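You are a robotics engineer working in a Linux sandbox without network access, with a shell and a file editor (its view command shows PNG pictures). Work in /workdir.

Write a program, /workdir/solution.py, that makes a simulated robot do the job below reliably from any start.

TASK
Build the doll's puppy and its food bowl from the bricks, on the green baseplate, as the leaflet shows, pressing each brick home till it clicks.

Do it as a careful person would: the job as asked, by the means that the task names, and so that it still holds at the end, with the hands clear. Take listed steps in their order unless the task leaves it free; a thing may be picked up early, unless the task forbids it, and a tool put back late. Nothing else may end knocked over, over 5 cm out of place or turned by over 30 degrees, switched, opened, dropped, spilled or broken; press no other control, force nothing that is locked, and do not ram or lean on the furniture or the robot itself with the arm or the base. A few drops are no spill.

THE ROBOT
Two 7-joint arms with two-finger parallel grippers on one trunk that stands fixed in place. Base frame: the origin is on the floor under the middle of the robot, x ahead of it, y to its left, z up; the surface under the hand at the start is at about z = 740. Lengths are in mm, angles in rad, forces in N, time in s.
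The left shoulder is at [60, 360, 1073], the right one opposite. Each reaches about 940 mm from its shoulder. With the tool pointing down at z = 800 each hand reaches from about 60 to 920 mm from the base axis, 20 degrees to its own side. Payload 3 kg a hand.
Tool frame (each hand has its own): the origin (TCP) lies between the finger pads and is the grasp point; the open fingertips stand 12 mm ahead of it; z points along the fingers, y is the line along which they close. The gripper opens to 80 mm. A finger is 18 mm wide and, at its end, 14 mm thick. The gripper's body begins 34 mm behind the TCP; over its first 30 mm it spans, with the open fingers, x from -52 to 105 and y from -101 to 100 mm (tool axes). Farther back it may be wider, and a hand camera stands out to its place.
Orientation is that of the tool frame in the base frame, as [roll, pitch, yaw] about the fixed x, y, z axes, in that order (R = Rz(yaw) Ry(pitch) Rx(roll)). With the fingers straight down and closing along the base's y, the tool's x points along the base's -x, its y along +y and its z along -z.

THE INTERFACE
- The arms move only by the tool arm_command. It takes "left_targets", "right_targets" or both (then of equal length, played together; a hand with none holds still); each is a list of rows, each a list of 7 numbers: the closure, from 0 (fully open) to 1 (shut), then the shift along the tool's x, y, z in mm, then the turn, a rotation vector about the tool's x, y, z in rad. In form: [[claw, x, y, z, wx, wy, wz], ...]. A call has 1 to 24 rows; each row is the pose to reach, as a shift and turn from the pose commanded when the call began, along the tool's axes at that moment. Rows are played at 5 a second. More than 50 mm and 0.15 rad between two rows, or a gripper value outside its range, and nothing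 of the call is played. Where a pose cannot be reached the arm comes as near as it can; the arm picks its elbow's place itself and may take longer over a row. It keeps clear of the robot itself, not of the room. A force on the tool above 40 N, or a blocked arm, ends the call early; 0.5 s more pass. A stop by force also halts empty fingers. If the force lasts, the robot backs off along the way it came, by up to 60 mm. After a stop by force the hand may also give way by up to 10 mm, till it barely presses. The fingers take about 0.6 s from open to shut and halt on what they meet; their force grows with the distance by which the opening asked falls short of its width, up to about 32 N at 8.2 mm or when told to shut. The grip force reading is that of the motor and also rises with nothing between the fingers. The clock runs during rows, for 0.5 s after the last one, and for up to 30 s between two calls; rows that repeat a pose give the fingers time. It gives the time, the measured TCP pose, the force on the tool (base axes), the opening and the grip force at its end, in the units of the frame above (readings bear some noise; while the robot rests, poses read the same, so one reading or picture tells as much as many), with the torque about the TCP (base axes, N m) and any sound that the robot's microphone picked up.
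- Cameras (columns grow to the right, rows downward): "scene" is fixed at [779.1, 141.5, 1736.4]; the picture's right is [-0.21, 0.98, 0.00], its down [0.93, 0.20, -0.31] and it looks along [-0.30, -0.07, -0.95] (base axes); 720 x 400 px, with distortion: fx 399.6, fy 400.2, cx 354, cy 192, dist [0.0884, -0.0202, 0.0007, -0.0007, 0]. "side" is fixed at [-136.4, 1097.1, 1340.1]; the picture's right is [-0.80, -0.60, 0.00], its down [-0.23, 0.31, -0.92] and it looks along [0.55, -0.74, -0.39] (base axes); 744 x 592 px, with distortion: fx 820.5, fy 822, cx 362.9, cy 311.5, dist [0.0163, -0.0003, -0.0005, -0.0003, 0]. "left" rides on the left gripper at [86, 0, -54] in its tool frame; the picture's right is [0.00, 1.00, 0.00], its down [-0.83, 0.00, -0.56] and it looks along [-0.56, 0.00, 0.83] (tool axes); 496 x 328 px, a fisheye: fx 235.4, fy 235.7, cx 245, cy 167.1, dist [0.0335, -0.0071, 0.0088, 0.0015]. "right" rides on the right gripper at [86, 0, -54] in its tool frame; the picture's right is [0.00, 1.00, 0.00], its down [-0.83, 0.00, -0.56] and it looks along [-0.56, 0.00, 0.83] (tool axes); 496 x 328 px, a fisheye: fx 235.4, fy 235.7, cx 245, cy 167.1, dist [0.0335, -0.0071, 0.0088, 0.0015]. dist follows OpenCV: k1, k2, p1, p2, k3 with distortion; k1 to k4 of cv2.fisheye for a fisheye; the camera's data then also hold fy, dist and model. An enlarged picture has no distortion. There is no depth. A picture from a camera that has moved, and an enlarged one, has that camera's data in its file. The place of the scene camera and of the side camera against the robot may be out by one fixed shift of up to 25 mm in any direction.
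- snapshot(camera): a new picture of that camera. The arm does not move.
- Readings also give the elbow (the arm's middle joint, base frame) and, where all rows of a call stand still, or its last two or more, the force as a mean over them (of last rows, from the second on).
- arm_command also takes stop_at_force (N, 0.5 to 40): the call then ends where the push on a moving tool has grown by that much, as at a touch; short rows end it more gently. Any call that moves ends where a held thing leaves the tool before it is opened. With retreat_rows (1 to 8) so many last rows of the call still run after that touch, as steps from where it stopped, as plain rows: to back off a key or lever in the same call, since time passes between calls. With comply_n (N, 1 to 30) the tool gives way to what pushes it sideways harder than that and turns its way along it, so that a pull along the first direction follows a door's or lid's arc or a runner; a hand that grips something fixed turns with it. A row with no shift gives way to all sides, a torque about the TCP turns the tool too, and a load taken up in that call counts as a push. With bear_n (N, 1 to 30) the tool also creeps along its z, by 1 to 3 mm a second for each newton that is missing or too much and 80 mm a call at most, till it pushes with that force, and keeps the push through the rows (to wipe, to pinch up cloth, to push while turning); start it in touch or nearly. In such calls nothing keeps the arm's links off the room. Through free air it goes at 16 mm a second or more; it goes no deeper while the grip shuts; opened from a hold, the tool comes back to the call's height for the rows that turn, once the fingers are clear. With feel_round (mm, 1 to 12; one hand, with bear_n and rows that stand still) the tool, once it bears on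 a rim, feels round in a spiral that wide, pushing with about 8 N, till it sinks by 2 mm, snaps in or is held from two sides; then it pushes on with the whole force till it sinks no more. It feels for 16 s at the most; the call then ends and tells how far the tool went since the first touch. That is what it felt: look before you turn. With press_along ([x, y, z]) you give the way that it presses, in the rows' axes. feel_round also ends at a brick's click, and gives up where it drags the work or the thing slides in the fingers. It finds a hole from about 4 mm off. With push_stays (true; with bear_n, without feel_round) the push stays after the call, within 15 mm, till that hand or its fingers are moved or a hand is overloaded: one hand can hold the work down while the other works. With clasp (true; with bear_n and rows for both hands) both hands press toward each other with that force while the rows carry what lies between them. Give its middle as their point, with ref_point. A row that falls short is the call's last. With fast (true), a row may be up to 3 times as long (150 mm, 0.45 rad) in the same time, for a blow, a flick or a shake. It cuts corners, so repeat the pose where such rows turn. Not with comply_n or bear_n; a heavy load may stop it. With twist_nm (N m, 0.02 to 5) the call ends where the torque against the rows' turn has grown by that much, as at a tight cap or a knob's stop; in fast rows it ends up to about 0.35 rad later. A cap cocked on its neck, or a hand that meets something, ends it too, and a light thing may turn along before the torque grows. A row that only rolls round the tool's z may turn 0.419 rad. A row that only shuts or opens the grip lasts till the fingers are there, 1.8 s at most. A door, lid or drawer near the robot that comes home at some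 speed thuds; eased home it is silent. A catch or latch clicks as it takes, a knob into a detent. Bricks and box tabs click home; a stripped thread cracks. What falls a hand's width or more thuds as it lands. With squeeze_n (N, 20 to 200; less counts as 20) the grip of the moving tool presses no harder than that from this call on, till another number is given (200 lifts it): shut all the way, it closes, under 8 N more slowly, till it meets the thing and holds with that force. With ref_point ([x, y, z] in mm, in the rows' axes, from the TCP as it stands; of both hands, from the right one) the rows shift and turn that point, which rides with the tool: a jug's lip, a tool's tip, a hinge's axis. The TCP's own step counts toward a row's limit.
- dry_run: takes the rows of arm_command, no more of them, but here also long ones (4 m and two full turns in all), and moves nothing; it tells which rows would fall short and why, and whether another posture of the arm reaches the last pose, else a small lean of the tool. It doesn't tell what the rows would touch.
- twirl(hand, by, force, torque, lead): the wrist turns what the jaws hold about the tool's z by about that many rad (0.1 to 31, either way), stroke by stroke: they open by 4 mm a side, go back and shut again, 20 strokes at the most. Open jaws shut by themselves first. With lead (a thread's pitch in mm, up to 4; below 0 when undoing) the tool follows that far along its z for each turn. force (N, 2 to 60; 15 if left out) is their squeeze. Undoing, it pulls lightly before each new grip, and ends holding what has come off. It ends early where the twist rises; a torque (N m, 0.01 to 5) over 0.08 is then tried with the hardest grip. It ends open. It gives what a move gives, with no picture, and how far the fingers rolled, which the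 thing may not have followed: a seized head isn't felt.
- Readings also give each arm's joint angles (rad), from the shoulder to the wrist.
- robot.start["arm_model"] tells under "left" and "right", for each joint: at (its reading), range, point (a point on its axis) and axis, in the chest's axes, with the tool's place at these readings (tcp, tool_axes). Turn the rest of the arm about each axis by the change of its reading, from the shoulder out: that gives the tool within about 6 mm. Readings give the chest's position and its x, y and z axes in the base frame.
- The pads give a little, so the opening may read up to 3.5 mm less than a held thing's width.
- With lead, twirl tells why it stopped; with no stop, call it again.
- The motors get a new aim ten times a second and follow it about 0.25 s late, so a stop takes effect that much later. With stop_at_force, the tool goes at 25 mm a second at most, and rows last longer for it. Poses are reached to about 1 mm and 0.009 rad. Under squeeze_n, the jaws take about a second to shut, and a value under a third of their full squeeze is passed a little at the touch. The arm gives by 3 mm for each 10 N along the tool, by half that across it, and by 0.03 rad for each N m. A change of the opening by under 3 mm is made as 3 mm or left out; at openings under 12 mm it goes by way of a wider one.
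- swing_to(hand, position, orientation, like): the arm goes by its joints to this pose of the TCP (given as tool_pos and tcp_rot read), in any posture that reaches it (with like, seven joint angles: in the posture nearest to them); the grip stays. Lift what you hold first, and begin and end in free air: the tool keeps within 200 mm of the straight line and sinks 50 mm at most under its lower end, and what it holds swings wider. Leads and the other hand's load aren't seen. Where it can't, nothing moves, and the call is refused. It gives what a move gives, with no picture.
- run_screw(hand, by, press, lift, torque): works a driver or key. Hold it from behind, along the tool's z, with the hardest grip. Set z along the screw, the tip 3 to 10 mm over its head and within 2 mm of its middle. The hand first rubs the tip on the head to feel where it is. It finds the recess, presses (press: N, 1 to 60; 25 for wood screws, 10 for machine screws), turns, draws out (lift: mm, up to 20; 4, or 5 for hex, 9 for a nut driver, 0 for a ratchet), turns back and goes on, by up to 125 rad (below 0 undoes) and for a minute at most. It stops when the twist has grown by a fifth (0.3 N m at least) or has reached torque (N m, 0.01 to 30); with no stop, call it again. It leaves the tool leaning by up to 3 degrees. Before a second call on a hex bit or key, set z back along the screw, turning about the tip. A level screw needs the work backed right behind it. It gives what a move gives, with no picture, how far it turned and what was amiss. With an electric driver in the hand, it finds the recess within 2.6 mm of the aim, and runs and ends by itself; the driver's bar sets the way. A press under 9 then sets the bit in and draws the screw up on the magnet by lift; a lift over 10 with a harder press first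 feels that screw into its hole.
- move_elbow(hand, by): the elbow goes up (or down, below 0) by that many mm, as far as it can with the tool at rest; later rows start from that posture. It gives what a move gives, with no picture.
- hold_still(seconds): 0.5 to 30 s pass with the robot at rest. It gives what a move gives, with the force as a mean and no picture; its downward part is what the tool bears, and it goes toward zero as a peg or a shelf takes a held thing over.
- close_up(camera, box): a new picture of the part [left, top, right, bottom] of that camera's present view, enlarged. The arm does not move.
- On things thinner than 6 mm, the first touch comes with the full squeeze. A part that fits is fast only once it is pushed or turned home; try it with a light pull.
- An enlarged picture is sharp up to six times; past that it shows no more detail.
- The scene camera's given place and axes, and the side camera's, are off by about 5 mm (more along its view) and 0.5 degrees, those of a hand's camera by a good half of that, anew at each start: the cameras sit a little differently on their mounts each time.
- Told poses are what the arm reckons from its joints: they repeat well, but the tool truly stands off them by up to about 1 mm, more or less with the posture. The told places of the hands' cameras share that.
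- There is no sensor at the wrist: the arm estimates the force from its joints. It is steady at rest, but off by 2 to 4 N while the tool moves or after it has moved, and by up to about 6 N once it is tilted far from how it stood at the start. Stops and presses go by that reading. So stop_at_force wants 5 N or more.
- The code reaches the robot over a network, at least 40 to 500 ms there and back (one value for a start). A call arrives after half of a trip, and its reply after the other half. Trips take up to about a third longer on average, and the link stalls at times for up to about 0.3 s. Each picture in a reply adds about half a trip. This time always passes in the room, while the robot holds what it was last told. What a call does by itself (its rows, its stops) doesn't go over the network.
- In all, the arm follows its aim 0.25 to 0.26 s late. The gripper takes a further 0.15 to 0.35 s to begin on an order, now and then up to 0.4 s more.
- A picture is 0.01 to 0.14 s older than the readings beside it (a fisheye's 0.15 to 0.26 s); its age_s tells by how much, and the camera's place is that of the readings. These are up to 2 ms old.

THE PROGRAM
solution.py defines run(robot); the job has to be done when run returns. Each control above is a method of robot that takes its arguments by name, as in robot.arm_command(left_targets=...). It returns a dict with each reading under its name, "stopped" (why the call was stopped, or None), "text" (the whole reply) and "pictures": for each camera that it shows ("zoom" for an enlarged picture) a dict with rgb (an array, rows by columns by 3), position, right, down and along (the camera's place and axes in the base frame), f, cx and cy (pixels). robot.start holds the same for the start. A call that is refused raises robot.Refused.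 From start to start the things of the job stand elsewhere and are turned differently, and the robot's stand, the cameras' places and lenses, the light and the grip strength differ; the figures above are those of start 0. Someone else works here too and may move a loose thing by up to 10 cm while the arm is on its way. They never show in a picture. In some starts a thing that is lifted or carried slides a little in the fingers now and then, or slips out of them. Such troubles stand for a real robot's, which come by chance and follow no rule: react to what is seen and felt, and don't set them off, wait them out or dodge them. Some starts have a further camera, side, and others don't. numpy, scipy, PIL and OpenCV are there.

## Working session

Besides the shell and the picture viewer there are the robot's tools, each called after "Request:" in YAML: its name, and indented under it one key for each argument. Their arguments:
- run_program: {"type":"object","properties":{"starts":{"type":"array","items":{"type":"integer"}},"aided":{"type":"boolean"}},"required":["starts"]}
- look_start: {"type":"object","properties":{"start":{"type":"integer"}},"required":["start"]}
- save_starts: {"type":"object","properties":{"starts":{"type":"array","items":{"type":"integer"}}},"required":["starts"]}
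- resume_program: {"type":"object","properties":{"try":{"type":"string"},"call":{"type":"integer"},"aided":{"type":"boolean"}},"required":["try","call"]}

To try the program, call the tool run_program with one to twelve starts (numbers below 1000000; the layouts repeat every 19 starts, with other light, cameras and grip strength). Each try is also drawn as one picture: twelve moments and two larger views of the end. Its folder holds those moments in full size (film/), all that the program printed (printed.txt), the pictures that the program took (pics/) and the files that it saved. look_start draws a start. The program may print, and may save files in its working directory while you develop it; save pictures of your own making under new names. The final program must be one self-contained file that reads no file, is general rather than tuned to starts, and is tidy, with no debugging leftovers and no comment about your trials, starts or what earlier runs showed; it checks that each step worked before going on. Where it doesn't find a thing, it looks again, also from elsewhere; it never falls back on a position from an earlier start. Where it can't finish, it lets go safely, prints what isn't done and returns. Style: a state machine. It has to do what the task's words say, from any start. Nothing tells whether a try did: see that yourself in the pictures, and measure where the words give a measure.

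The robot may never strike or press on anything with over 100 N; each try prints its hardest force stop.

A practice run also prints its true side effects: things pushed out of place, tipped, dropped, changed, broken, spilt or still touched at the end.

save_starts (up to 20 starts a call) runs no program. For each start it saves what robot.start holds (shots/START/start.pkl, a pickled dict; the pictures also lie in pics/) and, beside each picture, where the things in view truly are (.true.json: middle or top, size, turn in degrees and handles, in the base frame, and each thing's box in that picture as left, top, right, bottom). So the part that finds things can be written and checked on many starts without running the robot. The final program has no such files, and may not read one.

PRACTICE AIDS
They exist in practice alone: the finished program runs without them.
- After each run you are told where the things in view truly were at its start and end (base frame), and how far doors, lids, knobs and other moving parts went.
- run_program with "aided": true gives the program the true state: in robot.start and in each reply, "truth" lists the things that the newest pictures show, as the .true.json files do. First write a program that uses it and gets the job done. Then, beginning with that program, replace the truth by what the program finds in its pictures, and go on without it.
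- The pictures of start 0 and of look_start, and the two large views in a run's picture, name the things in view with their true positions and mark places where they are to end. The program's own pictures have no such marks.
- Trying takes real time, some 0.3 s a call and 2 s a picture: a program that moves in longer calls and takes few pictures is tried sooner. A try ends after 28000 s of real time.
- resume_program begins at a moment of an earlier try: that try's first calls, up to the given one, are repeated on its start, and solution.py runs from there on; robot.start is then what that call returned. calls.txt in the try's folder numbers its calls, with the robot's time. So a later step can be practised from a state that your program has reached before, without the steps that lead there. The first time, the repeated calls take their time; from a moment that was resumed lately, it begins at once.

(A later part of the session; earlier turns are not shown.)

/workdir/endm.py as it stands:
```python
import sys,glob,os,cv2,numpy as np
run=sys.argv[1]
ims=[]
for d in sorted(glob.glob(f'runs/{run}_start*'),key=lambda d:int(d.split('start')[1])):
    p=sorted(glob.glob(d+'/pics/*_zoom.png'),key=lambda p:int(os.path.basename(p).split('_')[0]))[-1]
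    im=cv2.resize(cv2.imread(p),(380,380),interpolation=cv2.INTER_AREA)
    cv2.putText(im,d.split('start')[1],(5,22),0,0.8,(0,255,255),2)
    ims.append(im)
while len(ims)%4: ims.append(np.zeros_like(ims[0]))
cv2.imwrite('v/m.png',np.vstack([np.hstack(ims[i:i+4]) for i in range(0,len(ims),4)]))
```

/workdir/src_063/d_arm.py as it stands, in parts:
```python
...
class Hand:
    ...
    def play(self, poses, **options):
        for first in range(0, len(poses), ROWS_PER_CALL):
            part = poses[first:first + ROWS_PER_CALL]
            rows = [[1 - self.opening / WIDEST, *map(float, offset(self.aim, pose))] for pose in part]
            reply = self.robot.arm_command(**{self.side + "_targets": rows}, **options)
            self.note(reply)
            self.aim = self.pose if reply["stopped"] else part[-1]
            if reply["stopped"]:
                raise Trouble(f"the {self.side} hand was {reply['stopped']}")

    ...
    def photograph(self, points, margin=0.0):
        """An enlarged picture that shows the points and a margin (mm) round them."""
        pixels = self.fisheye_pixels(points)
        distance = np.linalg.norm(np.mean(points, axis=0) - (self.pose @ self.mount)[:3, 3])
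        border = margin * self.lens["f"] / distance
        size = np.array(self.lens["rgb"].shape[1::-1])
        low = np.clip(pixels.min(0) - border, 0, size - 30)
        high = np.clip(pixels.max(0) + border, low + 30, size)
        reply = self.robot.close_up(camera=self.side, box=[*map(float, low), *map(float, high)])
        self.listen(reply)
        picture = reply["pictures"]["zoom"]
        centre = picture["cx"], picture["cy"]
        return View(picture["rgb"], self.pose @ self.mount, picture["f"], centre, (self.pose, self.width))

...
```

View /workdir/runs/064_start98/film.png

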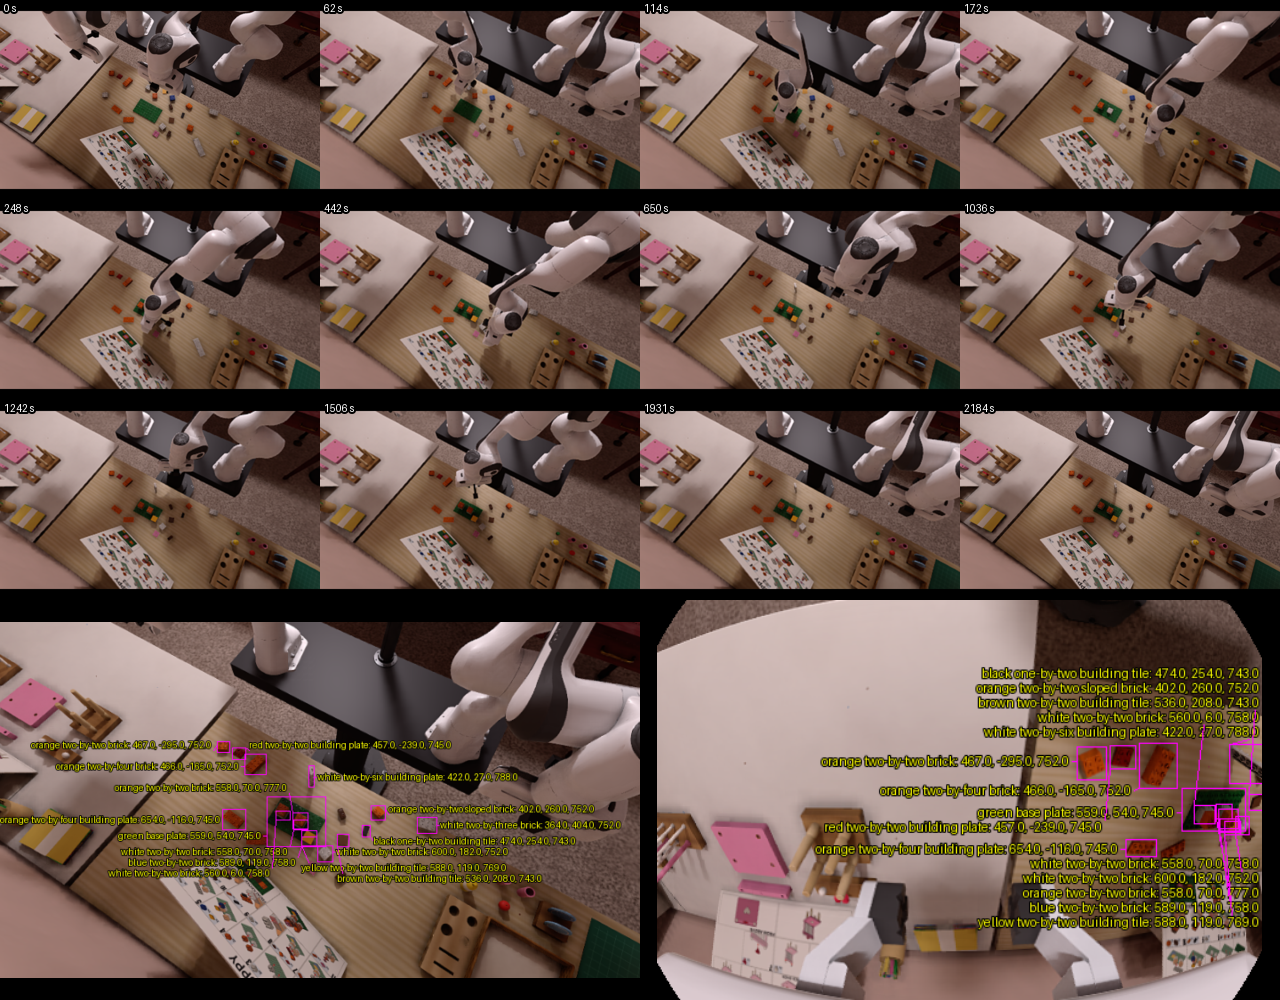

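```bash
cd /workdir && python endm.py 064 2>&1 | tail -3; sed -n 150,330p runs/064_start98/calls.txt | awk '{printf "%s:%s:%s ", $1,$2,$4}' | sed 's/arm_command/A/g; s/close_up/c/g' | fold -w 200
```

```text
150:209.0:A 151:210.5:A 152:211.8:A 153:212.2:c 154:213.5:A 155:215.0:A 156:215.2:c 157:223.1:A 158:223.3:c 159:224.6:A 160:226.5:A 161:226.7:c 162:228.8:A 163:232.0:A 164:232.1:c 165:232.6:c 166:235.
0:A 167:235.2:c 168:236.9:A 169:237.2:c 170:238.6:A 171:238.8:c 172:240.1:A 173:241.2:A 174:242.2:A 175:243.3:A 176:244.4:A 177:245.5:A 178:246.6:A 179:247.7:A 180:248.8:A 181:250.1:A 182:250.3:c 183:
252.0:A 184:253.4:A 185:254.8:A 186:256.5:A 187:256.7:c 188:258.1:A 189:259.6:A 190:259.8:c 191:265.9:A 192:266.1:c 193:267.3:A 194:269.2:A 195:269.4:c 196:271.3:A 197:275.5:A 198:275.7:c 199:276.2:c 
200:277.8:A 201:278.0:c 202:279.7:A 203:279.9:c 204:281.1:A 205:281.3:c 206:282.6:A 207:283.9:A 208:284.1:c 209:285.7:A 210:287.2:A 211:288.5:A 212:288.7:c 213:290.5:A 214:292.0:A 215:292.2:c 216:299.
5:A 217:299.7:c 218:301.2:A 219:303.1:A 220:303.3:c 221:305.3:A 222:309.1:A 223:310.3:hold_still 224:311.6:hold_still 225:312.7:A 226:315.4:A 227:315.6:c 228:315.9:c 229:316.3:c 230:316.5:c 231:323.8:
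A 232:326.1:A 233:326.2:c 234:329.6:A 235:329.9:c 236:333.3:A 237:333.5:c 238:336.9:A 239:338.1:move_elbow 240:338.3:c 241:373.4:A 242:375.7:A 243:376.9:hold_still 244:378.1:hold_still 245:379.3:A 246
:383.4:A 247:384.9:move_elbow 248:385.1:c 249:385.4:c 250:385.7:c 251:386.0:c 252:394.7:A 253:396.0:move_elbow 254:396.2:c 255:399.4:A 256:399.6:c 257:403.1:A 258:403.3:c 259:406.7:A 260:406.9:c 261:4
42.4:A 262:447.8:A 263:449.3:move_elbow 264:451.7:A 265:453.5:A 266:456.4:A 267:462.0:A 268:467.5:A 269:469.4:A 270:471.6:A 271:472.9:A 272:474.6:A 273:480.1:A 274:483.2:A 275:484.7:move_elbow 276:484
.9:c 277:488.1:A 278:488.4:c 279:491.8:A 280:492.0:c 281:495.6:A 282:495.8:c 283:531.4:A 284:534.1:A 285:534.3:c 286:537.7:A 287:537.9:c 288:541.4:A 289:541.6:c 290:545.2:A 291:545.4:c 292:579.7:A 293
:582.2:A 294:583.7:A 295:586.6:A 296:592.3:A 297:597.2:A 298:599.3:A 299:600.6:A 300:602.3:A 301:605.0:A 302:605.2:c 303:608.5:A 304:608.7:c 305:612.1:A 306:612.3:c 307:615.7:A 308:615.9:c 309:649.9:A
 310:651.1:move_elbow 311:651.3:c 312:651.6:c 313:651.9:c 314:652.2:c 315:652.5:c 316:652.8:c 317:655.4:A 318:656.4:move_elbow 319:656.6:c 320:656.9:c 321:657.2:c 322:657.5:c 323:657.9:c 324:658.2:c 3
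25:661.7:A 326:663.2:move_elbow 327:666.7:A 328:667.0:c 329:667.3:c 330:667.6:c 
```

```bash
cd /workdir && cat src/c_strays.py
```

```text
# ---------------------------------------------------------------- finding a piece that may lie anyhow

FACES_UP = [turn(x=count * QUARTER) for count in range(4)] + [turn(y=QUARTER), turn(y=-QUARTER)]
# What each colour may be taken for, in the shade of a piece's own hollow for instance.
SHADES = {"white": ["white"], "orange": ["orange", "red"], "yellow": ["yellow", "orange"], "red": ["red"],
          "pink": ["pink", "red"], "blue": ["blue"], "brown": ["brown", "black"], "black": ["black", "brown"]}


def depth_inside(points, bodies):
    """How deep points lie inside any of the bodies (shape, pose); outside them it is below zero."""
    depths = [(shape.planes[:, 3] - apply(inverse(pose), points) @ shape.planes[:, :3].T).min(-1)
              for shape, pose in bodies]
    return np.max(depths + [np.full(points.shape[:-1], -np.inf)], axis=0)


def unexplained(view, mask, kind, known):
    """The part of a mask of a kind's colour that the known pieces do not account for."""
    alike = [piece.body for piece in known if piece.kind.colour in SHADES[kind.colour]]
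    return mask > cv2.dilate(silhouettes(view, alike), disc(3))


def coloured_spaces(views, masks, kind, place, known, build):
    """Clouds of points round a place that have a kind's colour from every side, the largest first."""
    bodies = [piece.body for piece in known]
    top = max([TABLE + 30] + [pose[2, 3] + shape.top for shape, pose in bodies])
    grid = np.moveaxis(np.mgrid[-90:91:3, -90:91:3, TABLE + 1:top + 36:3], 0, -1) + [*place[:2], 0]
    votes = sum(np.float32(values_at(unexplained(view, mask, kind, known), view, grid))
                for view, mask in zip(views, masks))
    likely = votes > 1.5
    votes[likely] *= depth_inside(grid[likely], build) < -1
    for view, mask in zip(views, masks):
        votes[likely] -= in_sight(view, grid[likely], bodies) > values_at(mask, view, grid[likely])
    votes = ndimage.gaussian_filter(np.maximum(votes - 1.5, 0), 1.0)
    regions, count = ndimage.label(votes > 0.25 * votes.max())
    sizes = ndimage.sum(votes, regions, np.arange(count + 1))
    return [grid[regions == index] for index in 1 + np.argsort(-sizes[1:])[:3] if sizes[index] > 10]


def likely_axes(views, masks, count=7):
    """The sets of three square axes along which most of the edges inside the masks run."""
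    frames = Rotation.random(40000, random_state=0).as_matrix()
    directions = frames[:5000, :, 2]
    votes = np.zeros(len(directions))
    for view, mask in zip(views, masks):
        across, down, grain = view.slopes(1.0)
        xx, xy, yy = ((a * b).sum(-1) for a, b in ((across, across), (across, down), (down, down)))
        rows, columns = np.nonzero(mask & (xx + yy > 4 * grain ** 2))
        rows, columns = (index[::len(index) // 1000 + 1] for index in (rows, columns))
        angle = 0.5 * np.arctan2(2 * xy, xx - yy)[rows, columns]
        rays = np.c_[(np.c_[columns, rows] - view.centre) / view.focal, np.ones(len(rows))]
        normals = np.cross(rays, np.c_[-np.sin(angle), np.cos(angle), 0 * angle])
        local = np.float32(directions @ view.pose[:3, :3])
        off, along = (local @ np.float32(v.T / np.linalg.norm(v, axis=1)) for v in (normals, rays))
        votes += np.sqrt(np.exp(-off ** 2 / (0.005 * (1.001 - along ** 2))).sum(1) / (len(rows) + 100))
    nearest = cKDTree(np.vstack([directions, -directions])).query(frames.swapaxes(1, 2))[1]
    frames = frames[np.argsort(-votes[nearest % len(directions)].sum(1))]
    for _ in range(count):
        pose = np.eye(4)
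        pose[:3, :3] = frames[0]
        yield pose
        frames = frames[np.abs(frames[0].T @ frames).max(1).min(1) < 0.985]


def best_shift(sightings, masks, pose, reach):
    """The evidence and the pose after the shift that lays the most edges on edges in the masks."""
    shifts = np.stack(np.meshgrid(*(np.arange(-most, most, 1.6) for most in reach)), -1).reshape(-1, 3)
    shifts = shifts @ pose[:3, :3].T
    total = np.zeros(len(shifts))
    for (view, edges), mask in zip(sightings, masks):
        some = edges[::len(edges) // 70 + 1]
        points = apply(pose, some.points) + shifts[:, None]
        votes = edge_votes(view, view.project(points), in_picture(view, some, pose)[1], 1.5)
        total += (votes * values_at(mask, view, points) - FAINT).sum(1) * len(edges) / max(len(some), 1)
    return total.max(), shift(*shifts[total.argmax()]) @ pose


def fit_stray(views, masks, kind, space, bodies):
    """The evidence for the piece, turned any way, that the pictures bear out best near a cloud of points."""
    shape, middle = kind.shape, space.mean(0)

    def sightings(pose):
        return [(view, visible_edges(view, [(shape, np.eye(4))], pose, bodies)) for view in views]

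    def polished(pose):
        for window in (3.0, 2.2, 1.5):
            pose = refine_pose(sightings(pose), pose, pose, [5, 5, 5, 0.2, 0.2, 0.2], window)
        counts, supports = np.transpose([
            (len(edges), support(view, edges, refine_pose([(view, edges)], pose, pose, [0.7] * 3 + [0.004] * 3)))
            for view, edges in sightings(pose)])
        return counts @ (supports - FAINT), Piece(kind, pose, counts @ supports / (counts.sum() + 20))

    masks = [cv2.dilate(mask, disc(1.5 * view.scale(middle))) for view, mask in zip(views, masks)]
    near = [mask & cv2.dilate(covered_by(view, [space]), disc(7 * view.scale(middle)))
            for view, mask in zip(views, masks)]
    guesses = [shift(*middle) @ axes @ face @ turn(z=angle) @ shift(*-shape.middle)
               for axes in likely_axes(views, near) for face in FACES_UP
               for angle in np.arange(0, shape.period - 0.1, QUARTER)]
    reach = 8 + 0.45 * np.r_[shape.half, shape.height]
    guesses = sorted((best_shift(sightings(pose), masks, pose, reach) for pose in guesses), key=lambda fit: -fit[0])
    return max((polished(pose) for _, pose in guesses[:16]), key=lambda fit: fit[0])


def can_rest(piece, bodies, build):
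    """Whether the table or one of the bodies bears a piece, which is sunk neither in the table nor in the build."""
    points = apply(piece.pose, np.vstack([piece.kind.shape.surface, piece.kind.shape.middle]))
    height = points[:, 2].min() - TABLE
    borne = height < 4 or depth_inside(points, bodies).max() > -2 * STUD_HEIGHT
    return borne and height > -4 and depth_inside(points, build).max() < 2.8


def find_stray(views, kind, place, known, build):
    """The piece of a kind that pictures from several sides show near a place, among known pieces and the build."""
    known = [piece for piece in known if apart(piece.pose, shift(*place)) < 200]
    bodies = [piece.body for piece in known]
    masks = [labelled(colour_labels(view), SHADES[kind.colour]) for view in views]
    fits = [fit_stray(views, masks, kind, space, bodies)
            for space in coloured_spaces(views, masks, kind, place, known, build)]
    for evidence, piece in sorted(fits, key=lambda fit: -fit[0]):
        if piece.score > CLEARLY and evidence > 80 and can_rest(piece, bodies, build):
            if piece.pose[2, 2] > 0.98 and piece.pose[2, 3] < TABLE + 2.0:
                piece.pose = levelled(piece.pose, TABLE)
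            return piece
    return None


def suspect_places(scans, kind, last, glimpses, known):
    """Where a kind was last or was seen faintly, and where plan views show its colour with no known piece there."""
    ranked = [(80.0, last)] + [(50.0, place) for place in glimpses]
    for plan, labels in scans:
        scale = plan.scale([0, 0, TABLE])
        mask = np.uint8(unexplained(plan, labelled(labels, SHADES[kind.colour]), kind, known))
        mask = cv2.morphologyEx(cv2.morphologyEx(mask, cv2.MORPH_CLOSE, disc(scale)), cv2.MORPH_OPEN, disc(2 * scale))
        _, _, stats, centres = cv2.connectedComponentsWithStats(mask)
        for area, centre in zip(stats[1:, cv2.CC_STAT_AREA] / scale ** 2, centres[1:]):
            place, share = plan.on_plane(centre, TABLE + 10), area / kind.shape.area
            if area > 60 and share < 4:
                ranked.append((np.linalg.norm((place - last)[:2]) / 2 + 40 * abs(np.log(share)), place))
    places = []
    for _, place in sorted(ranked, key=lambda entry: entry[0]):
        if all(np.linalg.norm((place - other)[:2]) > 35 for other in places):
            places.append(place)
    return places[:5]
```

```bash
cd /workdir && cat src/f_builder.py
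```

```text
# ---------------------------------------------------------------- the state machine

SURVEY_HEIGHT = TABLE + 320
SURVEY_SHIFTS = [(0, 0), (50, -110), (-30, 110)]
HOVER, PERCHED = 5.3, 4.2   # a piece's height over its seat: just clear of the studs, and resting on them
STIFFNESS = 2.0             # N of push for each mm by which the aim is lowered
MOST_ATTEMPTS = 6           # at pressing one piece home before it is set down and taken anew
MOST_MENDS = 4              # rounds of pressing the built pieces again
MOST_DETOURS = 40           # troubles, pushes and set-downs in all


class State(Enum):
    CALIBRATE = auto()   # find each camera's place on its hand
    SURVEY = auto()      # look over the whole table
    HUNT = auto()        # look closely for a missing piece
    CHOOSE = auto()      # plan the next move, in the leaflet's order
    REACH = auto()       # go to the piece and check that it is still there
    SLIDE = auto()       # push a hemmed-in piece into the open
    GRASP = auto()       # take the piece
    SET_DOWN = auto()    # leave it where it can be taken better
    APPROACH = auto()    # carry it over its seat and check the baseplate
    ALIGN = auto()       # line it up with the studs
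    PRESS = auto()       # press it till it clicks
    RELEASE = auto()     # let go and rise
    VERIFY = auto()      # check that it sits on its seat and has clicked
    TAMP = auto()        # press it again from above
    MEND = auto()        # press the built pieces again, as one of them is loose
    RECOVER = auto()     # back off and look at what has changed
    FINISH = auto()      # let go, take the hands away and report
    DONE = auto()


class Builder:
    """Each state is a method of the same name that does one step and returns the next state."""

    def __init__(self, robot):
        self.robot, self.heard, self.state = robot, Counter(), State.CALIBRATE
        self.hands = [Hand(robot, side, self.heard) for side in ("left", "right")]
        self.table = Table(self.hands)
        self.job = self.sighting = None
        self.suspects, self.presses = [], []
        self.taken = self.held = self.target = None
        self.surveys = self.detours = self.attempts = self.tamps = self.mends = 0
        self.joints_before = None
        self.skew = 0.0

    def run(self):
        while self.state is not State.DONE:
            step = self.state.name.lower()
            try:
                self.state = getattr(self, step)()
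            except Exception as trouble:
                print(f"{step}: {trouble}")
                self.detours += 1
                self.state = self.state_after_trouble()

    def state_after_trouble(self):
        if self.state is State.FINISH:
            return State.DONE
        return State.FINISH if self.detours > MOST_DETOURS + 3 else State.RECOVER

    @property
    def joints(self):
        """How many pieces are fast: each clicks as it goes home and pops if it comes loose."""
        return self.heard["click"] - self.heard["pop"]

    @property
    def unfast(self):
        """How many of the built pieces are not fast."""
        return len(self.table.built) - self.joints

    @property
    def all_fast(self):
        """Whether the piece in work has clicked, and so has anything loose that can be pressed through it."""
        clicked = self.joints_before is not None and self.joints > self.joints_before
        return clicked and (self.job.seat.overhanging or self.unfast < 0)

    # ------------------------------------------------------------ moving and looking

    @property
    def load(self):
        return None if self.held is None else (self.job.piece.kind.shape, self.held)

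    def park(self, hand):
        if hand.cramped:
            hand.unwind()
        if np.linalg.norm(offset(hand.pose, hand.rest)[:3]) > 20:
            hand.move(*self.table.way(hand, hand.rest, self.load))
        hand.raise_elbow()
        if hand.elbow_drift > 0.5:
            hand.swing_home()

    def travel(self, hand, target):
        for other in self.hands:
            if other is not hand or hand.cramped or hand.elbow_drift > 1.2:
                self.park(other)
        hand.move(*self.table.way(hand, target, self.load))
        hand.raise_elbow()

    def scan(self, hand, station, low, high):
        """Looks down on a rectangle of the table from above a station (x, y)."""
        self.travel(hand, hand.within_reach(shift(*station, SURVEY_HEIGHT) @ FINGERS_DOWN))
        plan = hand.photograph_table(np.array(low, float), np.array(high, float))
        labels = colour_labels(plan)
        if self.load and hand is self.job.hand:
            labels[cv2.dilate(silhouettes(plan, [(self.load[0], hand.pose @ self.held)]), disc(30)) > 0] = UNSEEN
        return plan, labels

    def scan_round(self, hand, pose):
        centre = pose[:2, 3]
        station = centre + [-90, 0] + SURVEY_SHIFTS[self.detours % len(SURVEY_SHIFTS)]
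        return [self.scan(hand, station, centre - 210, centre + 210)]

    def look_round(self, place):
        """Pictures of a place and of what may lie over it, from several sides."""
        hand = min(self.hands, key=lambda hand: np.linalg.norm(place - hand.shoulder))
        points = self.table.obstacles()
        top = nearby(points, shift(*place), 70)[:, 2].max(initial=TABLE)
        views = []
        for angle in np.array([-2.1, -0.7, 0.7, 2.1]) + 0.3 * (self.detours % 3 - 1):
            yaw = hand.azimuth(place) - hand.sign * ROLL_MIDDLE + angle
            for height in max(top + 55, TABLE + 110) + np.arange(0, 90, 30):
                tool = hand.within_reach(level(*place[:2], height, yaw) @ FINGERS_DOWN @ shift(x=25))
                if clearance(tool, WIDEST, points) > 20:
                    self.travel(hand, tool)
                    views.append(hand.photograph(np.array([[*place[:2], TABLE], [*place[:2], top]]), 85.0))
                    break
        return views

    def suspect(self, scans, kinds, last):
        """Notes where pieces of these kinds may lie, going by plan views and by the pose where they were last."""
        known, self.suspects = self.table.known(), []
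        for kind in kinds:
            glimpses = [piece.pose[:3, 3] for piece in self.table.loose if piece.kind is kind and piece not in known]
            self.suspects += [(kind, place) for place in suspect_places(scans, kind, last[:3, 3], glimpses, known)]

    def next_search(self):
        """The state that follows a search, going by what is still missing."""
        missing = self.table.missing()
        self.suspects = [(kind, place) for kind, place in self.suspects if kind in missing]
        if self.suspects:
            return State.HUNT
        return State.SURVEY if missing and self.surveys < len(SURVEY_SHIFTS) else State.CHOOSE

    def neighbours(self, piece):
        return [other.body for other in self.table.loose
                if other is not piece and apart(other.pose, piece.pose) < 110] + self.table.bodies()

    def look_at_piece(self, hand, piece):
        """A picture of the place where a piece is expected, and what stands there most likely."""
        view = hand.photograph(apply(piece.pose, piece.kind.shape.hull), 14.0)
        fits = [fit_piece(view, kind, piece.pose @ turn(z=angle), 7.0, self.neighbours(piece))
                for kind in KINDS if kind.colour == piece.kind.colour
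                for angle in np.arange(0, kind.shape.period - 0.1, QUARTER)]
        return view, max(fits, key=lambda fit: fit.score + 0.05 * (fit.kind is piece.kind))

    def edges_of(self, piece, view, pose):
        parts = [(piece.kind.shape, np.eye(4))]
        return visible_edges(view, parts, pose, self.neighbours(piece))

    def look_at_baseplate(self, hand):
        """Corrects the baseplate's pose, which must be about what it was."""
        table = self.table
        view = hand.photograph(np.vstack([apply(at, shape.hull) for shape, at in table.bodies()]), 10.0)
        others = [(self.load[0], hand.pose @ self.held)] if self.load else []
        pose, score = fit_standing(view, table.parts(), table.base, 7.0, others)
        if score < CLEARLY or best_row(view, table.parts(), pose, others) is not pose:
            raise Trouble("the baseplate is not where it was")
        table.base = levelled(pose, TABLE)

    def see_source(self):
        """The pose of the piece that stands between the open fingers."""
        job, kind = self.job, self.job.piece.kind
        view = job.hand.photograph(apply(job.source, kind.shape.hull), 10.0)
        edges = self.edges_of(job.piece, view, job.source)
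        start = search_pose(view, edges, job.source, [2.4, 2.4, 0, 0, 0, 0], 0.4)
        source = refine_pose([self.sighting, (view, edges)], start, job.source, [2, 2, 1, 0.004, 0.004, 0.05])
        if balanced_support(view, edges, source) < 0.3:
            raise Trouble(f"the {kind.name} is not between the fingers")
        return source

    def see_load(self, view):
        """Whether the held piece is seen; it is measured from how it was taken, unless it has slid since."""
        hand, kind = self.job.hand, self.job.piece.kind
        if not hand.holding:
            raise Trouble(f"the {kind.name} has slipped out of the fingers")

        def fit(pose, spread):
            edges = visible_edges(view, [(kind.shape, self.taken)], pose, self.table.bodies())
            pose = refine_pose([(view, edges)], pose, pose, spread)
            return edges, pose, balanced_support(view, edges, pose)

        edges, pose, score = fit(hand.pose, [0.2, 0.5, 0.2, 0.008, 0.012, 0.008])
        self.held = inverse(hand.pose) @ pose @ self.taken
        shifted = np.hypot(*offset(hand.pose, pose)[[0, 2]]) > 0.8
        if shifted or score < 0.6:
            start = search_pose(view, edges, hand.pose, [6, 0, 13, 0, 0.25, 0])
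            _, slid, better = fit(start, [1, 0.5, 1, 0.008, 0.03, 0.008])
            close = np.linalg.norm(offset(pose, slid) * [1, 1, 1, 40, 40, 40]) < 3
            if better - score > (0.1 if not shifted else -0.02 if close else 0.06):
                self.taken = self.held = inverse(hand.pose) @ slid @ self.taken
                score = better
        return score > 0.3

    def see_seat(self, view, seat, pose, others):
        """The pose of a seat, from the edges of the pieces round it."""
        parts = [(shape, inverse(seat.pose) @ at) for shape, at in self.table.parts()]
        edges = visible_edges(view, parts, pose, others)
        start = search_pose(view, edges, pose, [3.0, 3.0, 0, 0, 0, 0], 0.5)
        upright = levelled(pose, TABLE + seat.pose[2, 3])
        pose = refine_pose([(view, edges)], start, upright, [2, 2, 0.6, 0.004, 0.004, 0.02])
        if balanced_support(view, edges, pose) < 0.36:
            raise Trouble("the puppy is not where it was")
        return pose

    def sight(self):
        """Measures the held piece and its seat in one picture."""
        hand, seat = self.job.hand, self.job.seat
        places = hand.pose @ self.held, self.target, raised(self.target, -BRICK)
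        view = hand.photograph(np.vstack([apply(place, seat.kind.shape.hull) for place in places]), 12.0)
        if not self.see_load(view):
            raise Trouble(f"the {seat.kind.name} is not in the fingers as it should be")
        self.target = self.see_seat(view, seat, self.target, [(seat.kind.shape, hand.pose @ self.held)])

    def misfit(self):
        """The held piece's shift and turn from its seat."""
        return offset(self.target, self.job.hand.pose @ self.held)

    def gap(self):
        """The held piece's height over its seat if it is in line with it, however far off the camera it is."""
        hand, error = self.job.hand, self.misfit()
        ray = offset(self.target, hand.pose @ hand.mount)[:3] - [0, 0, self.job.seat.kind.shape.height]
        return error[2] - ray[2] * (error[:2] @ ray[:2]) / (ray[:2] @ ray[:2])

    def over_seat(self, gap, stand_off=0.0):
        """The tool pose that holds the piece over its seat, standing off from pieces beside it."""
        aside = stand_off * self.table.open_side(self.job.seat)
        return self.target @ shift(*aside, gap) @ inverse(self.held)

    def push_home(self, idle, studs, at_end):
        """Bears down stroke by stroke, as hard as so many studs call for, but too gently to lever an overhang off."""
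        hand, pops = self.job.hand, self.heard["pop"]
        stroke, hardest = (1.5, 9.5) if self.job.seat.overhanging else (4.0, 4 + 2.5 * studs + 1.5 * self.attempts)
        for _ in range(9):
            lacking = hardest - (hand.push - idle)
            if lacking < 0 or self.heard["pop"] > pops or at_end():
                break
            hand.bear_down(min(stroke, 1 + lacking / STIFFNESS))

    def press_from_above(self, tool, studs, at_end):
        """Comes down with the shut fingers to a pose on top of a piece, pushes, and goes back."""
        hand, above = self.job.hand, self.job.hand.pose
        hand.set_opening(0)
        hand.touch_down(raised(tool, 2.0), stride=6)
        self.push_home(hand.push, studs, at_end)
        hand.move(above, stride=6)

    # ------------------------------------------------------------ the states

    def calibrate(self):
        for hand in self.hands:
            for x in (None, 520, 400):
                if x is not None:
                    hand.move(shift(x, hand.pose[1, 3], SURVEY_HEIGHT) @ FINGERS_DOWN)
                if hand.calibrate():
                    break
            else:
                print(f"the {hand.side} camera could not be checked against its fingers")
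        return State.SURVEY

    def survey(self):
        dx, dy = SURVEY_SHIFTS[self.surveys % len(SURVEY_SHIFTS)]
        self.surveys += 1
        scans = []
        for hand in self.hands:
            ys = sorted([-130 * hand.sign, 660 * hand.sign])
            for x, xs in ((440, (290, 760)), (690, (560, 1050))):
                station = x + dx, (260 + dy) * hand.sign
                scans.append(self.scan(hand, station, *zip(xs, ys)))
        self.table.take_stock(scans)
        if self.table.base is None:
            print("the green baseplate was not found")
            return State.SURVEY if self.surveys < 2 * len(SURVEY_SHIFTS) else State.FINISH
        self.table.take_surroundings(scans)
        if self.surveys > 1:
            self.suspect(scans, self.table.missing(), self.table.base)
        return self.next_search()

    def hunt(self):
        """Looks closely at a place where a missing piece may lie, in whatever pose.

        What shows only at the edge of the pictures is looked at again before it is believed.
        """
        table, (kind, place) = self.table, self.suspects.pop(0)
        for _ in range(2):
            views = self.look_round(place)
            piece = find_stray(views, kind, place, table.known(), table.bodies()) if len(views) > 1 else None
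            if piece is None:
                break
            if apart(piece.pose, shift(*place)) < 45:
                table.admit(piece)
                break
            place = piece.pose[:3, 3]
        return self.next_search()

    def choose(self):
        self.joints_before = None
        if self.unfast > 2:
            print("the puppy has come apart")
            return State.FINISH
        if self.unfast > 0 and self.mends < MOST_MENDS:
            print("a piece is loose on its seat")
            self.mends += 1
            self.attempts, self.presses = self.mends, self.table.presses()
            return State.MEND
        if not self.table.open_seats or self.detours > MOST_DETOURS:
            return State.FINISH
        self.job = self.table.next_job()
        if self.job is not None:
            return State.REACH
        if self.surveys < 2 * len(SURVEY_SHIFTS):
            return State.SURVEY
        print(f"no {self.table.open_seats[0].kind.name} can be found and taken")
        return State.FINISH

    def reach(self):
        job, hand, table = self.job, self.job.hand, self.table
        piece, expected, planned = job.piece, job.piece.kind, job.source
        hand.opening = job.opening
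        table.tried.append(job.tool)
        self.travel(hand, drawn_back(job.tool))
        if not piece.astray:
            view, seen = self.look_at_piece(hand, piece)
            if seen.score < CLEARLY:
                table.loose.remove(piece)
                raise Trouble(f"the {expected.name} is not where it was")
            piece.kind, piece.pose, piece.score = seen.kind, seen.pose, seen.score
            job.source = seen.pose_like(planned)
            if (seen.kind is not expected or np.linalg.norm(offset(planned, job.source)[3:]) > 0.2
                    or clearance(job.tool, job.opening, table.obstacles(piece)) < 0):
                return State.CHOOSE
            self.sighting = view, self.edges_of(piece, view, job.source)
            hand.move(drawn_back(job.tool, 24))
        return State.SLIDE if job.sliding else State.GRASP

    def slide(self):
        job, hand = self.job, self.job.hand
        self.table.loose.remove(job.piece)
        self.detours += 1
        hand.touch_down(drawn_back(job.tool, 4.5), stride=6)
        hand.play(hand.route(job.tool, job.spot @ job.grip.hold, stride=4), stop_at_force=14)
        return State.RECOVER

    def grasp(self):
        job, hand, kind = self.job, self.job.hand, self.job.piece.kind
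        self.table.loose.remove(job.piece)
        hand.touch_down(job.tool)
        source = job.source if job.piece.astray else self.see_source()
        hand.set_opening(0)
        if not (hand.holding if job.piece.astray else -3.6 < hand.width - job.grip.width < 1.5):
            raise Trouble(f"the fingers did not close on the {kind.name}")
        self.table.tried.pop()
        unsquared = offset(hand.pose, source @ job.grip.hold)
        self.taken = self.held = moved(np.eye(4), unsquared * [1, 0, 1, 0, 1, 0]) @ inverse(job.grip.hold)
        self.attempts, self.tamps, self.skew = 0, 0, 0.0
        if job.piece.astray:
            hand.move(raised(hand.pose, 6), drawn_back(raised(hand.pose, 6)), stop_at_force=15)
        return State.APPROACH if job.seat else State.SET_DOWN

    def set_down(self):
        job, hand, piece = self.job, self.job.hand, self.job.piece
        if job.spot is None:
            job.spot = next(islice(self.table.set_downs(job), 5 * self.attempts, None), job.source)
        tool = job.spot @ job.grip.hold
        self.travel(hand, raised(tool, 32))
        seen = not piece.astray and self.see_load(
            hand.photograph(apply(hand.pose @ self.held, piece.kind.shape.hull), 14.0))
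        tool = raised(tool, max(0.0, TABLE + 0.4 - apply(tool @ self.held, piece.kind.shape.hull)[:, 2].min()))
        hand.touch_down(tool, short=30)
        hand.set_opening(job.opening)
        pose, self.held = hand.pose @ self.held, None
        hand.move(drawn_back(hand.pose), stride=12)
        self.detours += 1
        if seen and pose[2, 3] < TABLE + 3:
            self.table.loose.append(Piece(piece.kind, levelled(pose, TABLE), piece.score))
            return State.CHOOSE
        self.suspects = [(piece.kind, pose[:3, 3])]
        return State.HUNT

    def approach(self):
        job, hand, table = self.job, self.job.hand, self.table
        gap = max(30.0, table.top + 14 - job.seat.pose[2, 3])
        self.target = table.base @ job.seat.pose
        if hand.slack(self.over_seat(0)) < 2:
            return State.SET_DOWN
        self.travel(hand, self.over_seat(gap))
        self.look_at_baseplate(hand)
        self.target = table.base @ job.seat.pose
        self.sight()
        if room_at_seat(self.over_seat(0), job.grip, table.obstacles()) < -0.5:
            return State.SET_DOWN
        return State.ALIGN

    def align(self):
        hand, seat = self.job.hand, self.job.seat
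        self.attempts += 1
        if self.attempts > MOST_ATTEMPTS:
            raise Trouble(f"the {seat.kind.name} does not go in")
        for gap, stand_off in ((BRICK + 6, 2.0), (10.0, 1.6), (HOVER, 1.2)):
            if self.misfit()[2] > gap + 3:
                hand.touch_down(self.over_seat(gap, stand_off), stride=8)
                self.sight()
        if np.linalg.norm(self.misfit()[3:]) > ROW_TURN:
            raise Trouble(f"the {seat.kind.name} has turned in the fingers")
        for tolerance in np.arange(0.25, 0.6, 0.04):
            wanted = self.over_seat(HOVER + max(0.0, self.skew / 1.5), 0.3) @ shift(x=self.skew)
            error = offset(wanted @ self.held, hand.pose @ self.held)
            if np.hypot(*error[:2]) + 0.7 * abs(error[5]) * max(seat.kind.shape.half) < tolerance:
                break
            hand.nudge(wanted)
        if self.table.open_side(seat).any():
            hand.sink(0.0, (self.over_seat(0, -0.5) - self.over_seat(0, 0.3))[:2, 3])
        return State.PRESS

    def press(self):
        hand = self.job.hand
        hover, idle = hand.aim, hand.push
        self.joints_before = self.joints
        hand.sink(self.misfit()[2] - 3.0)
        self.sight()
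        for _ in range(3):
            before = self.gap()
            self.push_home(idle, self.job.seat.studs, lambda: self.gap() < (1.5 if self.all_fast else -1.5))
            hand.bear_down(min(0.0, hand.aim[2, 3] - hand.pose[2, 3] + 1.5))
            self.sight()
            if self.all_fast or abs(self.gap()) < 1.3:
                return State.RELEASE
            if self.gap() > max(3.0, before - 0.5):
                self.skew = np.clip(1.5 * (self.misfit()[2] - PERCHED), -self.attempts, self.attempts)
                self.skew += (0, 0, 0.5, -0.5)[self.attempts % 4]
                break
        hand.sink(hand.aim[2, 3] - hover[2, 3])
        self.sight()
        return State.ALIGN

    def release(self):
        hand = self.job.hand
        hand.set_opening(self.job.grip.width + RELEASE)
        self.held = None
        hand.move(raised(hand.pose, 34), stride=12)
        return State.VERIFY

    def verify(self):
        hand, table, seat = self.job.hand, self.table, self.job.seat
        shape = seat.kind.shape
        view = hand.photograph(np.vstack([apply(raised(self.target, up), shape.hull) for up in (0, -BRICK)]), 14.0)
        self.target = self.see_seat(view, seat, self.target, [(shape, self.target)])
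        edges = visible_edges(view, [(shape, np.eye(4))], self.target, table.bodies())
        pose = refine_pose([(view, edges)], self.target, self.target, [1, 1, 1, 0.01, 0.01, 0.02], 1.5)
        error = np.linalg.norm(offset(self.target, pose)[:3]) if balanced_support(view, edges, pose) > 0.3 else np.inf
        if not self.all_fast and error < 4 and self.tamps < 2:
            return State.TAMP
        if error > 1.5:
            raise Trouble(f"the {seat.kind.name} does not sit on its seat")
        table.base = levelled(self.target @ inverse(seat.pose), TABLE)
        table.built.append(seat)
        self.surveys = 0
        return State.CHOOSE

    def tamp(self):
        """Presses a piece that is on its seat, but not yet fast, with the shut fingers."""
        job, shape = self.job, self.job.seat.kind.shape
        self.tamps += 1
        self.attempts += 1
        on_top = self.target @ shift(*shape.crown, shape.top - tip_height(shape)) @ job.grip.hold
        self.press_from_above(on_top, job.seat.studs, lambda: self.all_fast)
        job.hand.set_opening(job.grip.width + RELEASE)
        return State.VERIFY

    def mend(self):
        """Presses one built piece after another, and those under it, till whatever is loose has clicked."""
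        if self.unfast <= 0 or not self.presses:
            return State.CHOOSE
        job = self.job = self.presses.pop(0)
        self.travel(job.hand, raised(job.tool, TABLE + self.table.top + TIP + 24 - job.tool[2, 3]))
        job.hand.set_opening(WIDEST / 2)
        self.look_at_baseplate(job.hand)
        job.source = self.table.base @ job.seat.pose
        self.press_from_above(job.tool, max(seat.studs for seat in PLAN), lambda: self.unfast <= 0)
        return State.MEND

    def recover(self):
        for hand in self.hands:
            hand.come_to_rest()
        if self.job is None:
            return State.SURVEY
        job, hand = self.job, self.job.hand
        holding = self.held is not None and hand.holding and not self.all_fast
        fallen = not holding and (self.held is not None or job.piece.astray)
        if not holding:
            self.held = None
            if hand.holding:
                hand.set_opening(hand.width + RELEASE)
        if self.all_fast and job.seat in self.table.open_seats:
            self.table.built.append(job.seat)
        self.joints_before, last = None, hand.pose
        if last[2, 3] < SURVEY_HEIGHT - 60 and not hand.cramped:
            hand.move(raised(last, 35) if holding else drawn_back(raised(last, 3), 32))
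        scans = self.scan_round(hand, last)
        if fallen:
            self.table.locate_baseplate(scans)
        else:
            self.table.take_stock(scans)
        if not holding:
            self.suspect(scans, [job.piece.kind], last)
            return self.next_search()
        self.attempts, job.spot = self.attempts + 1, None
        return State.APPROACH if job.seat and self.attempts < 4 else State.SET_DOWN

    def finish(self):
        for hand in self.hands:
            with suppress(Trouble, self.robot.Refused):
                if self.held is not None and hand is self.job.hand:
                    hand.touch_down(raised(hand.pose, TABLE - hand.pose[2, 3]), np.inf, stride=2.5)
                    hand.set_opening(hand.width + RELEASE)
                    self.held = None
                    hand.move(drawn_back(hand.pose))
            with suppress(Trouble, self.robot.Refused):
                self.park(hand)
        for seat in self.table.open_seats:
            print(f"not done: step {seat.step}, {seat.kind.name}")
        if self.unfast > 0:
            print(f"not done: {self.unfast} of the pieces did not click home")
        return State.DONE


def run(robot):
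    Builder(robot).run()
```

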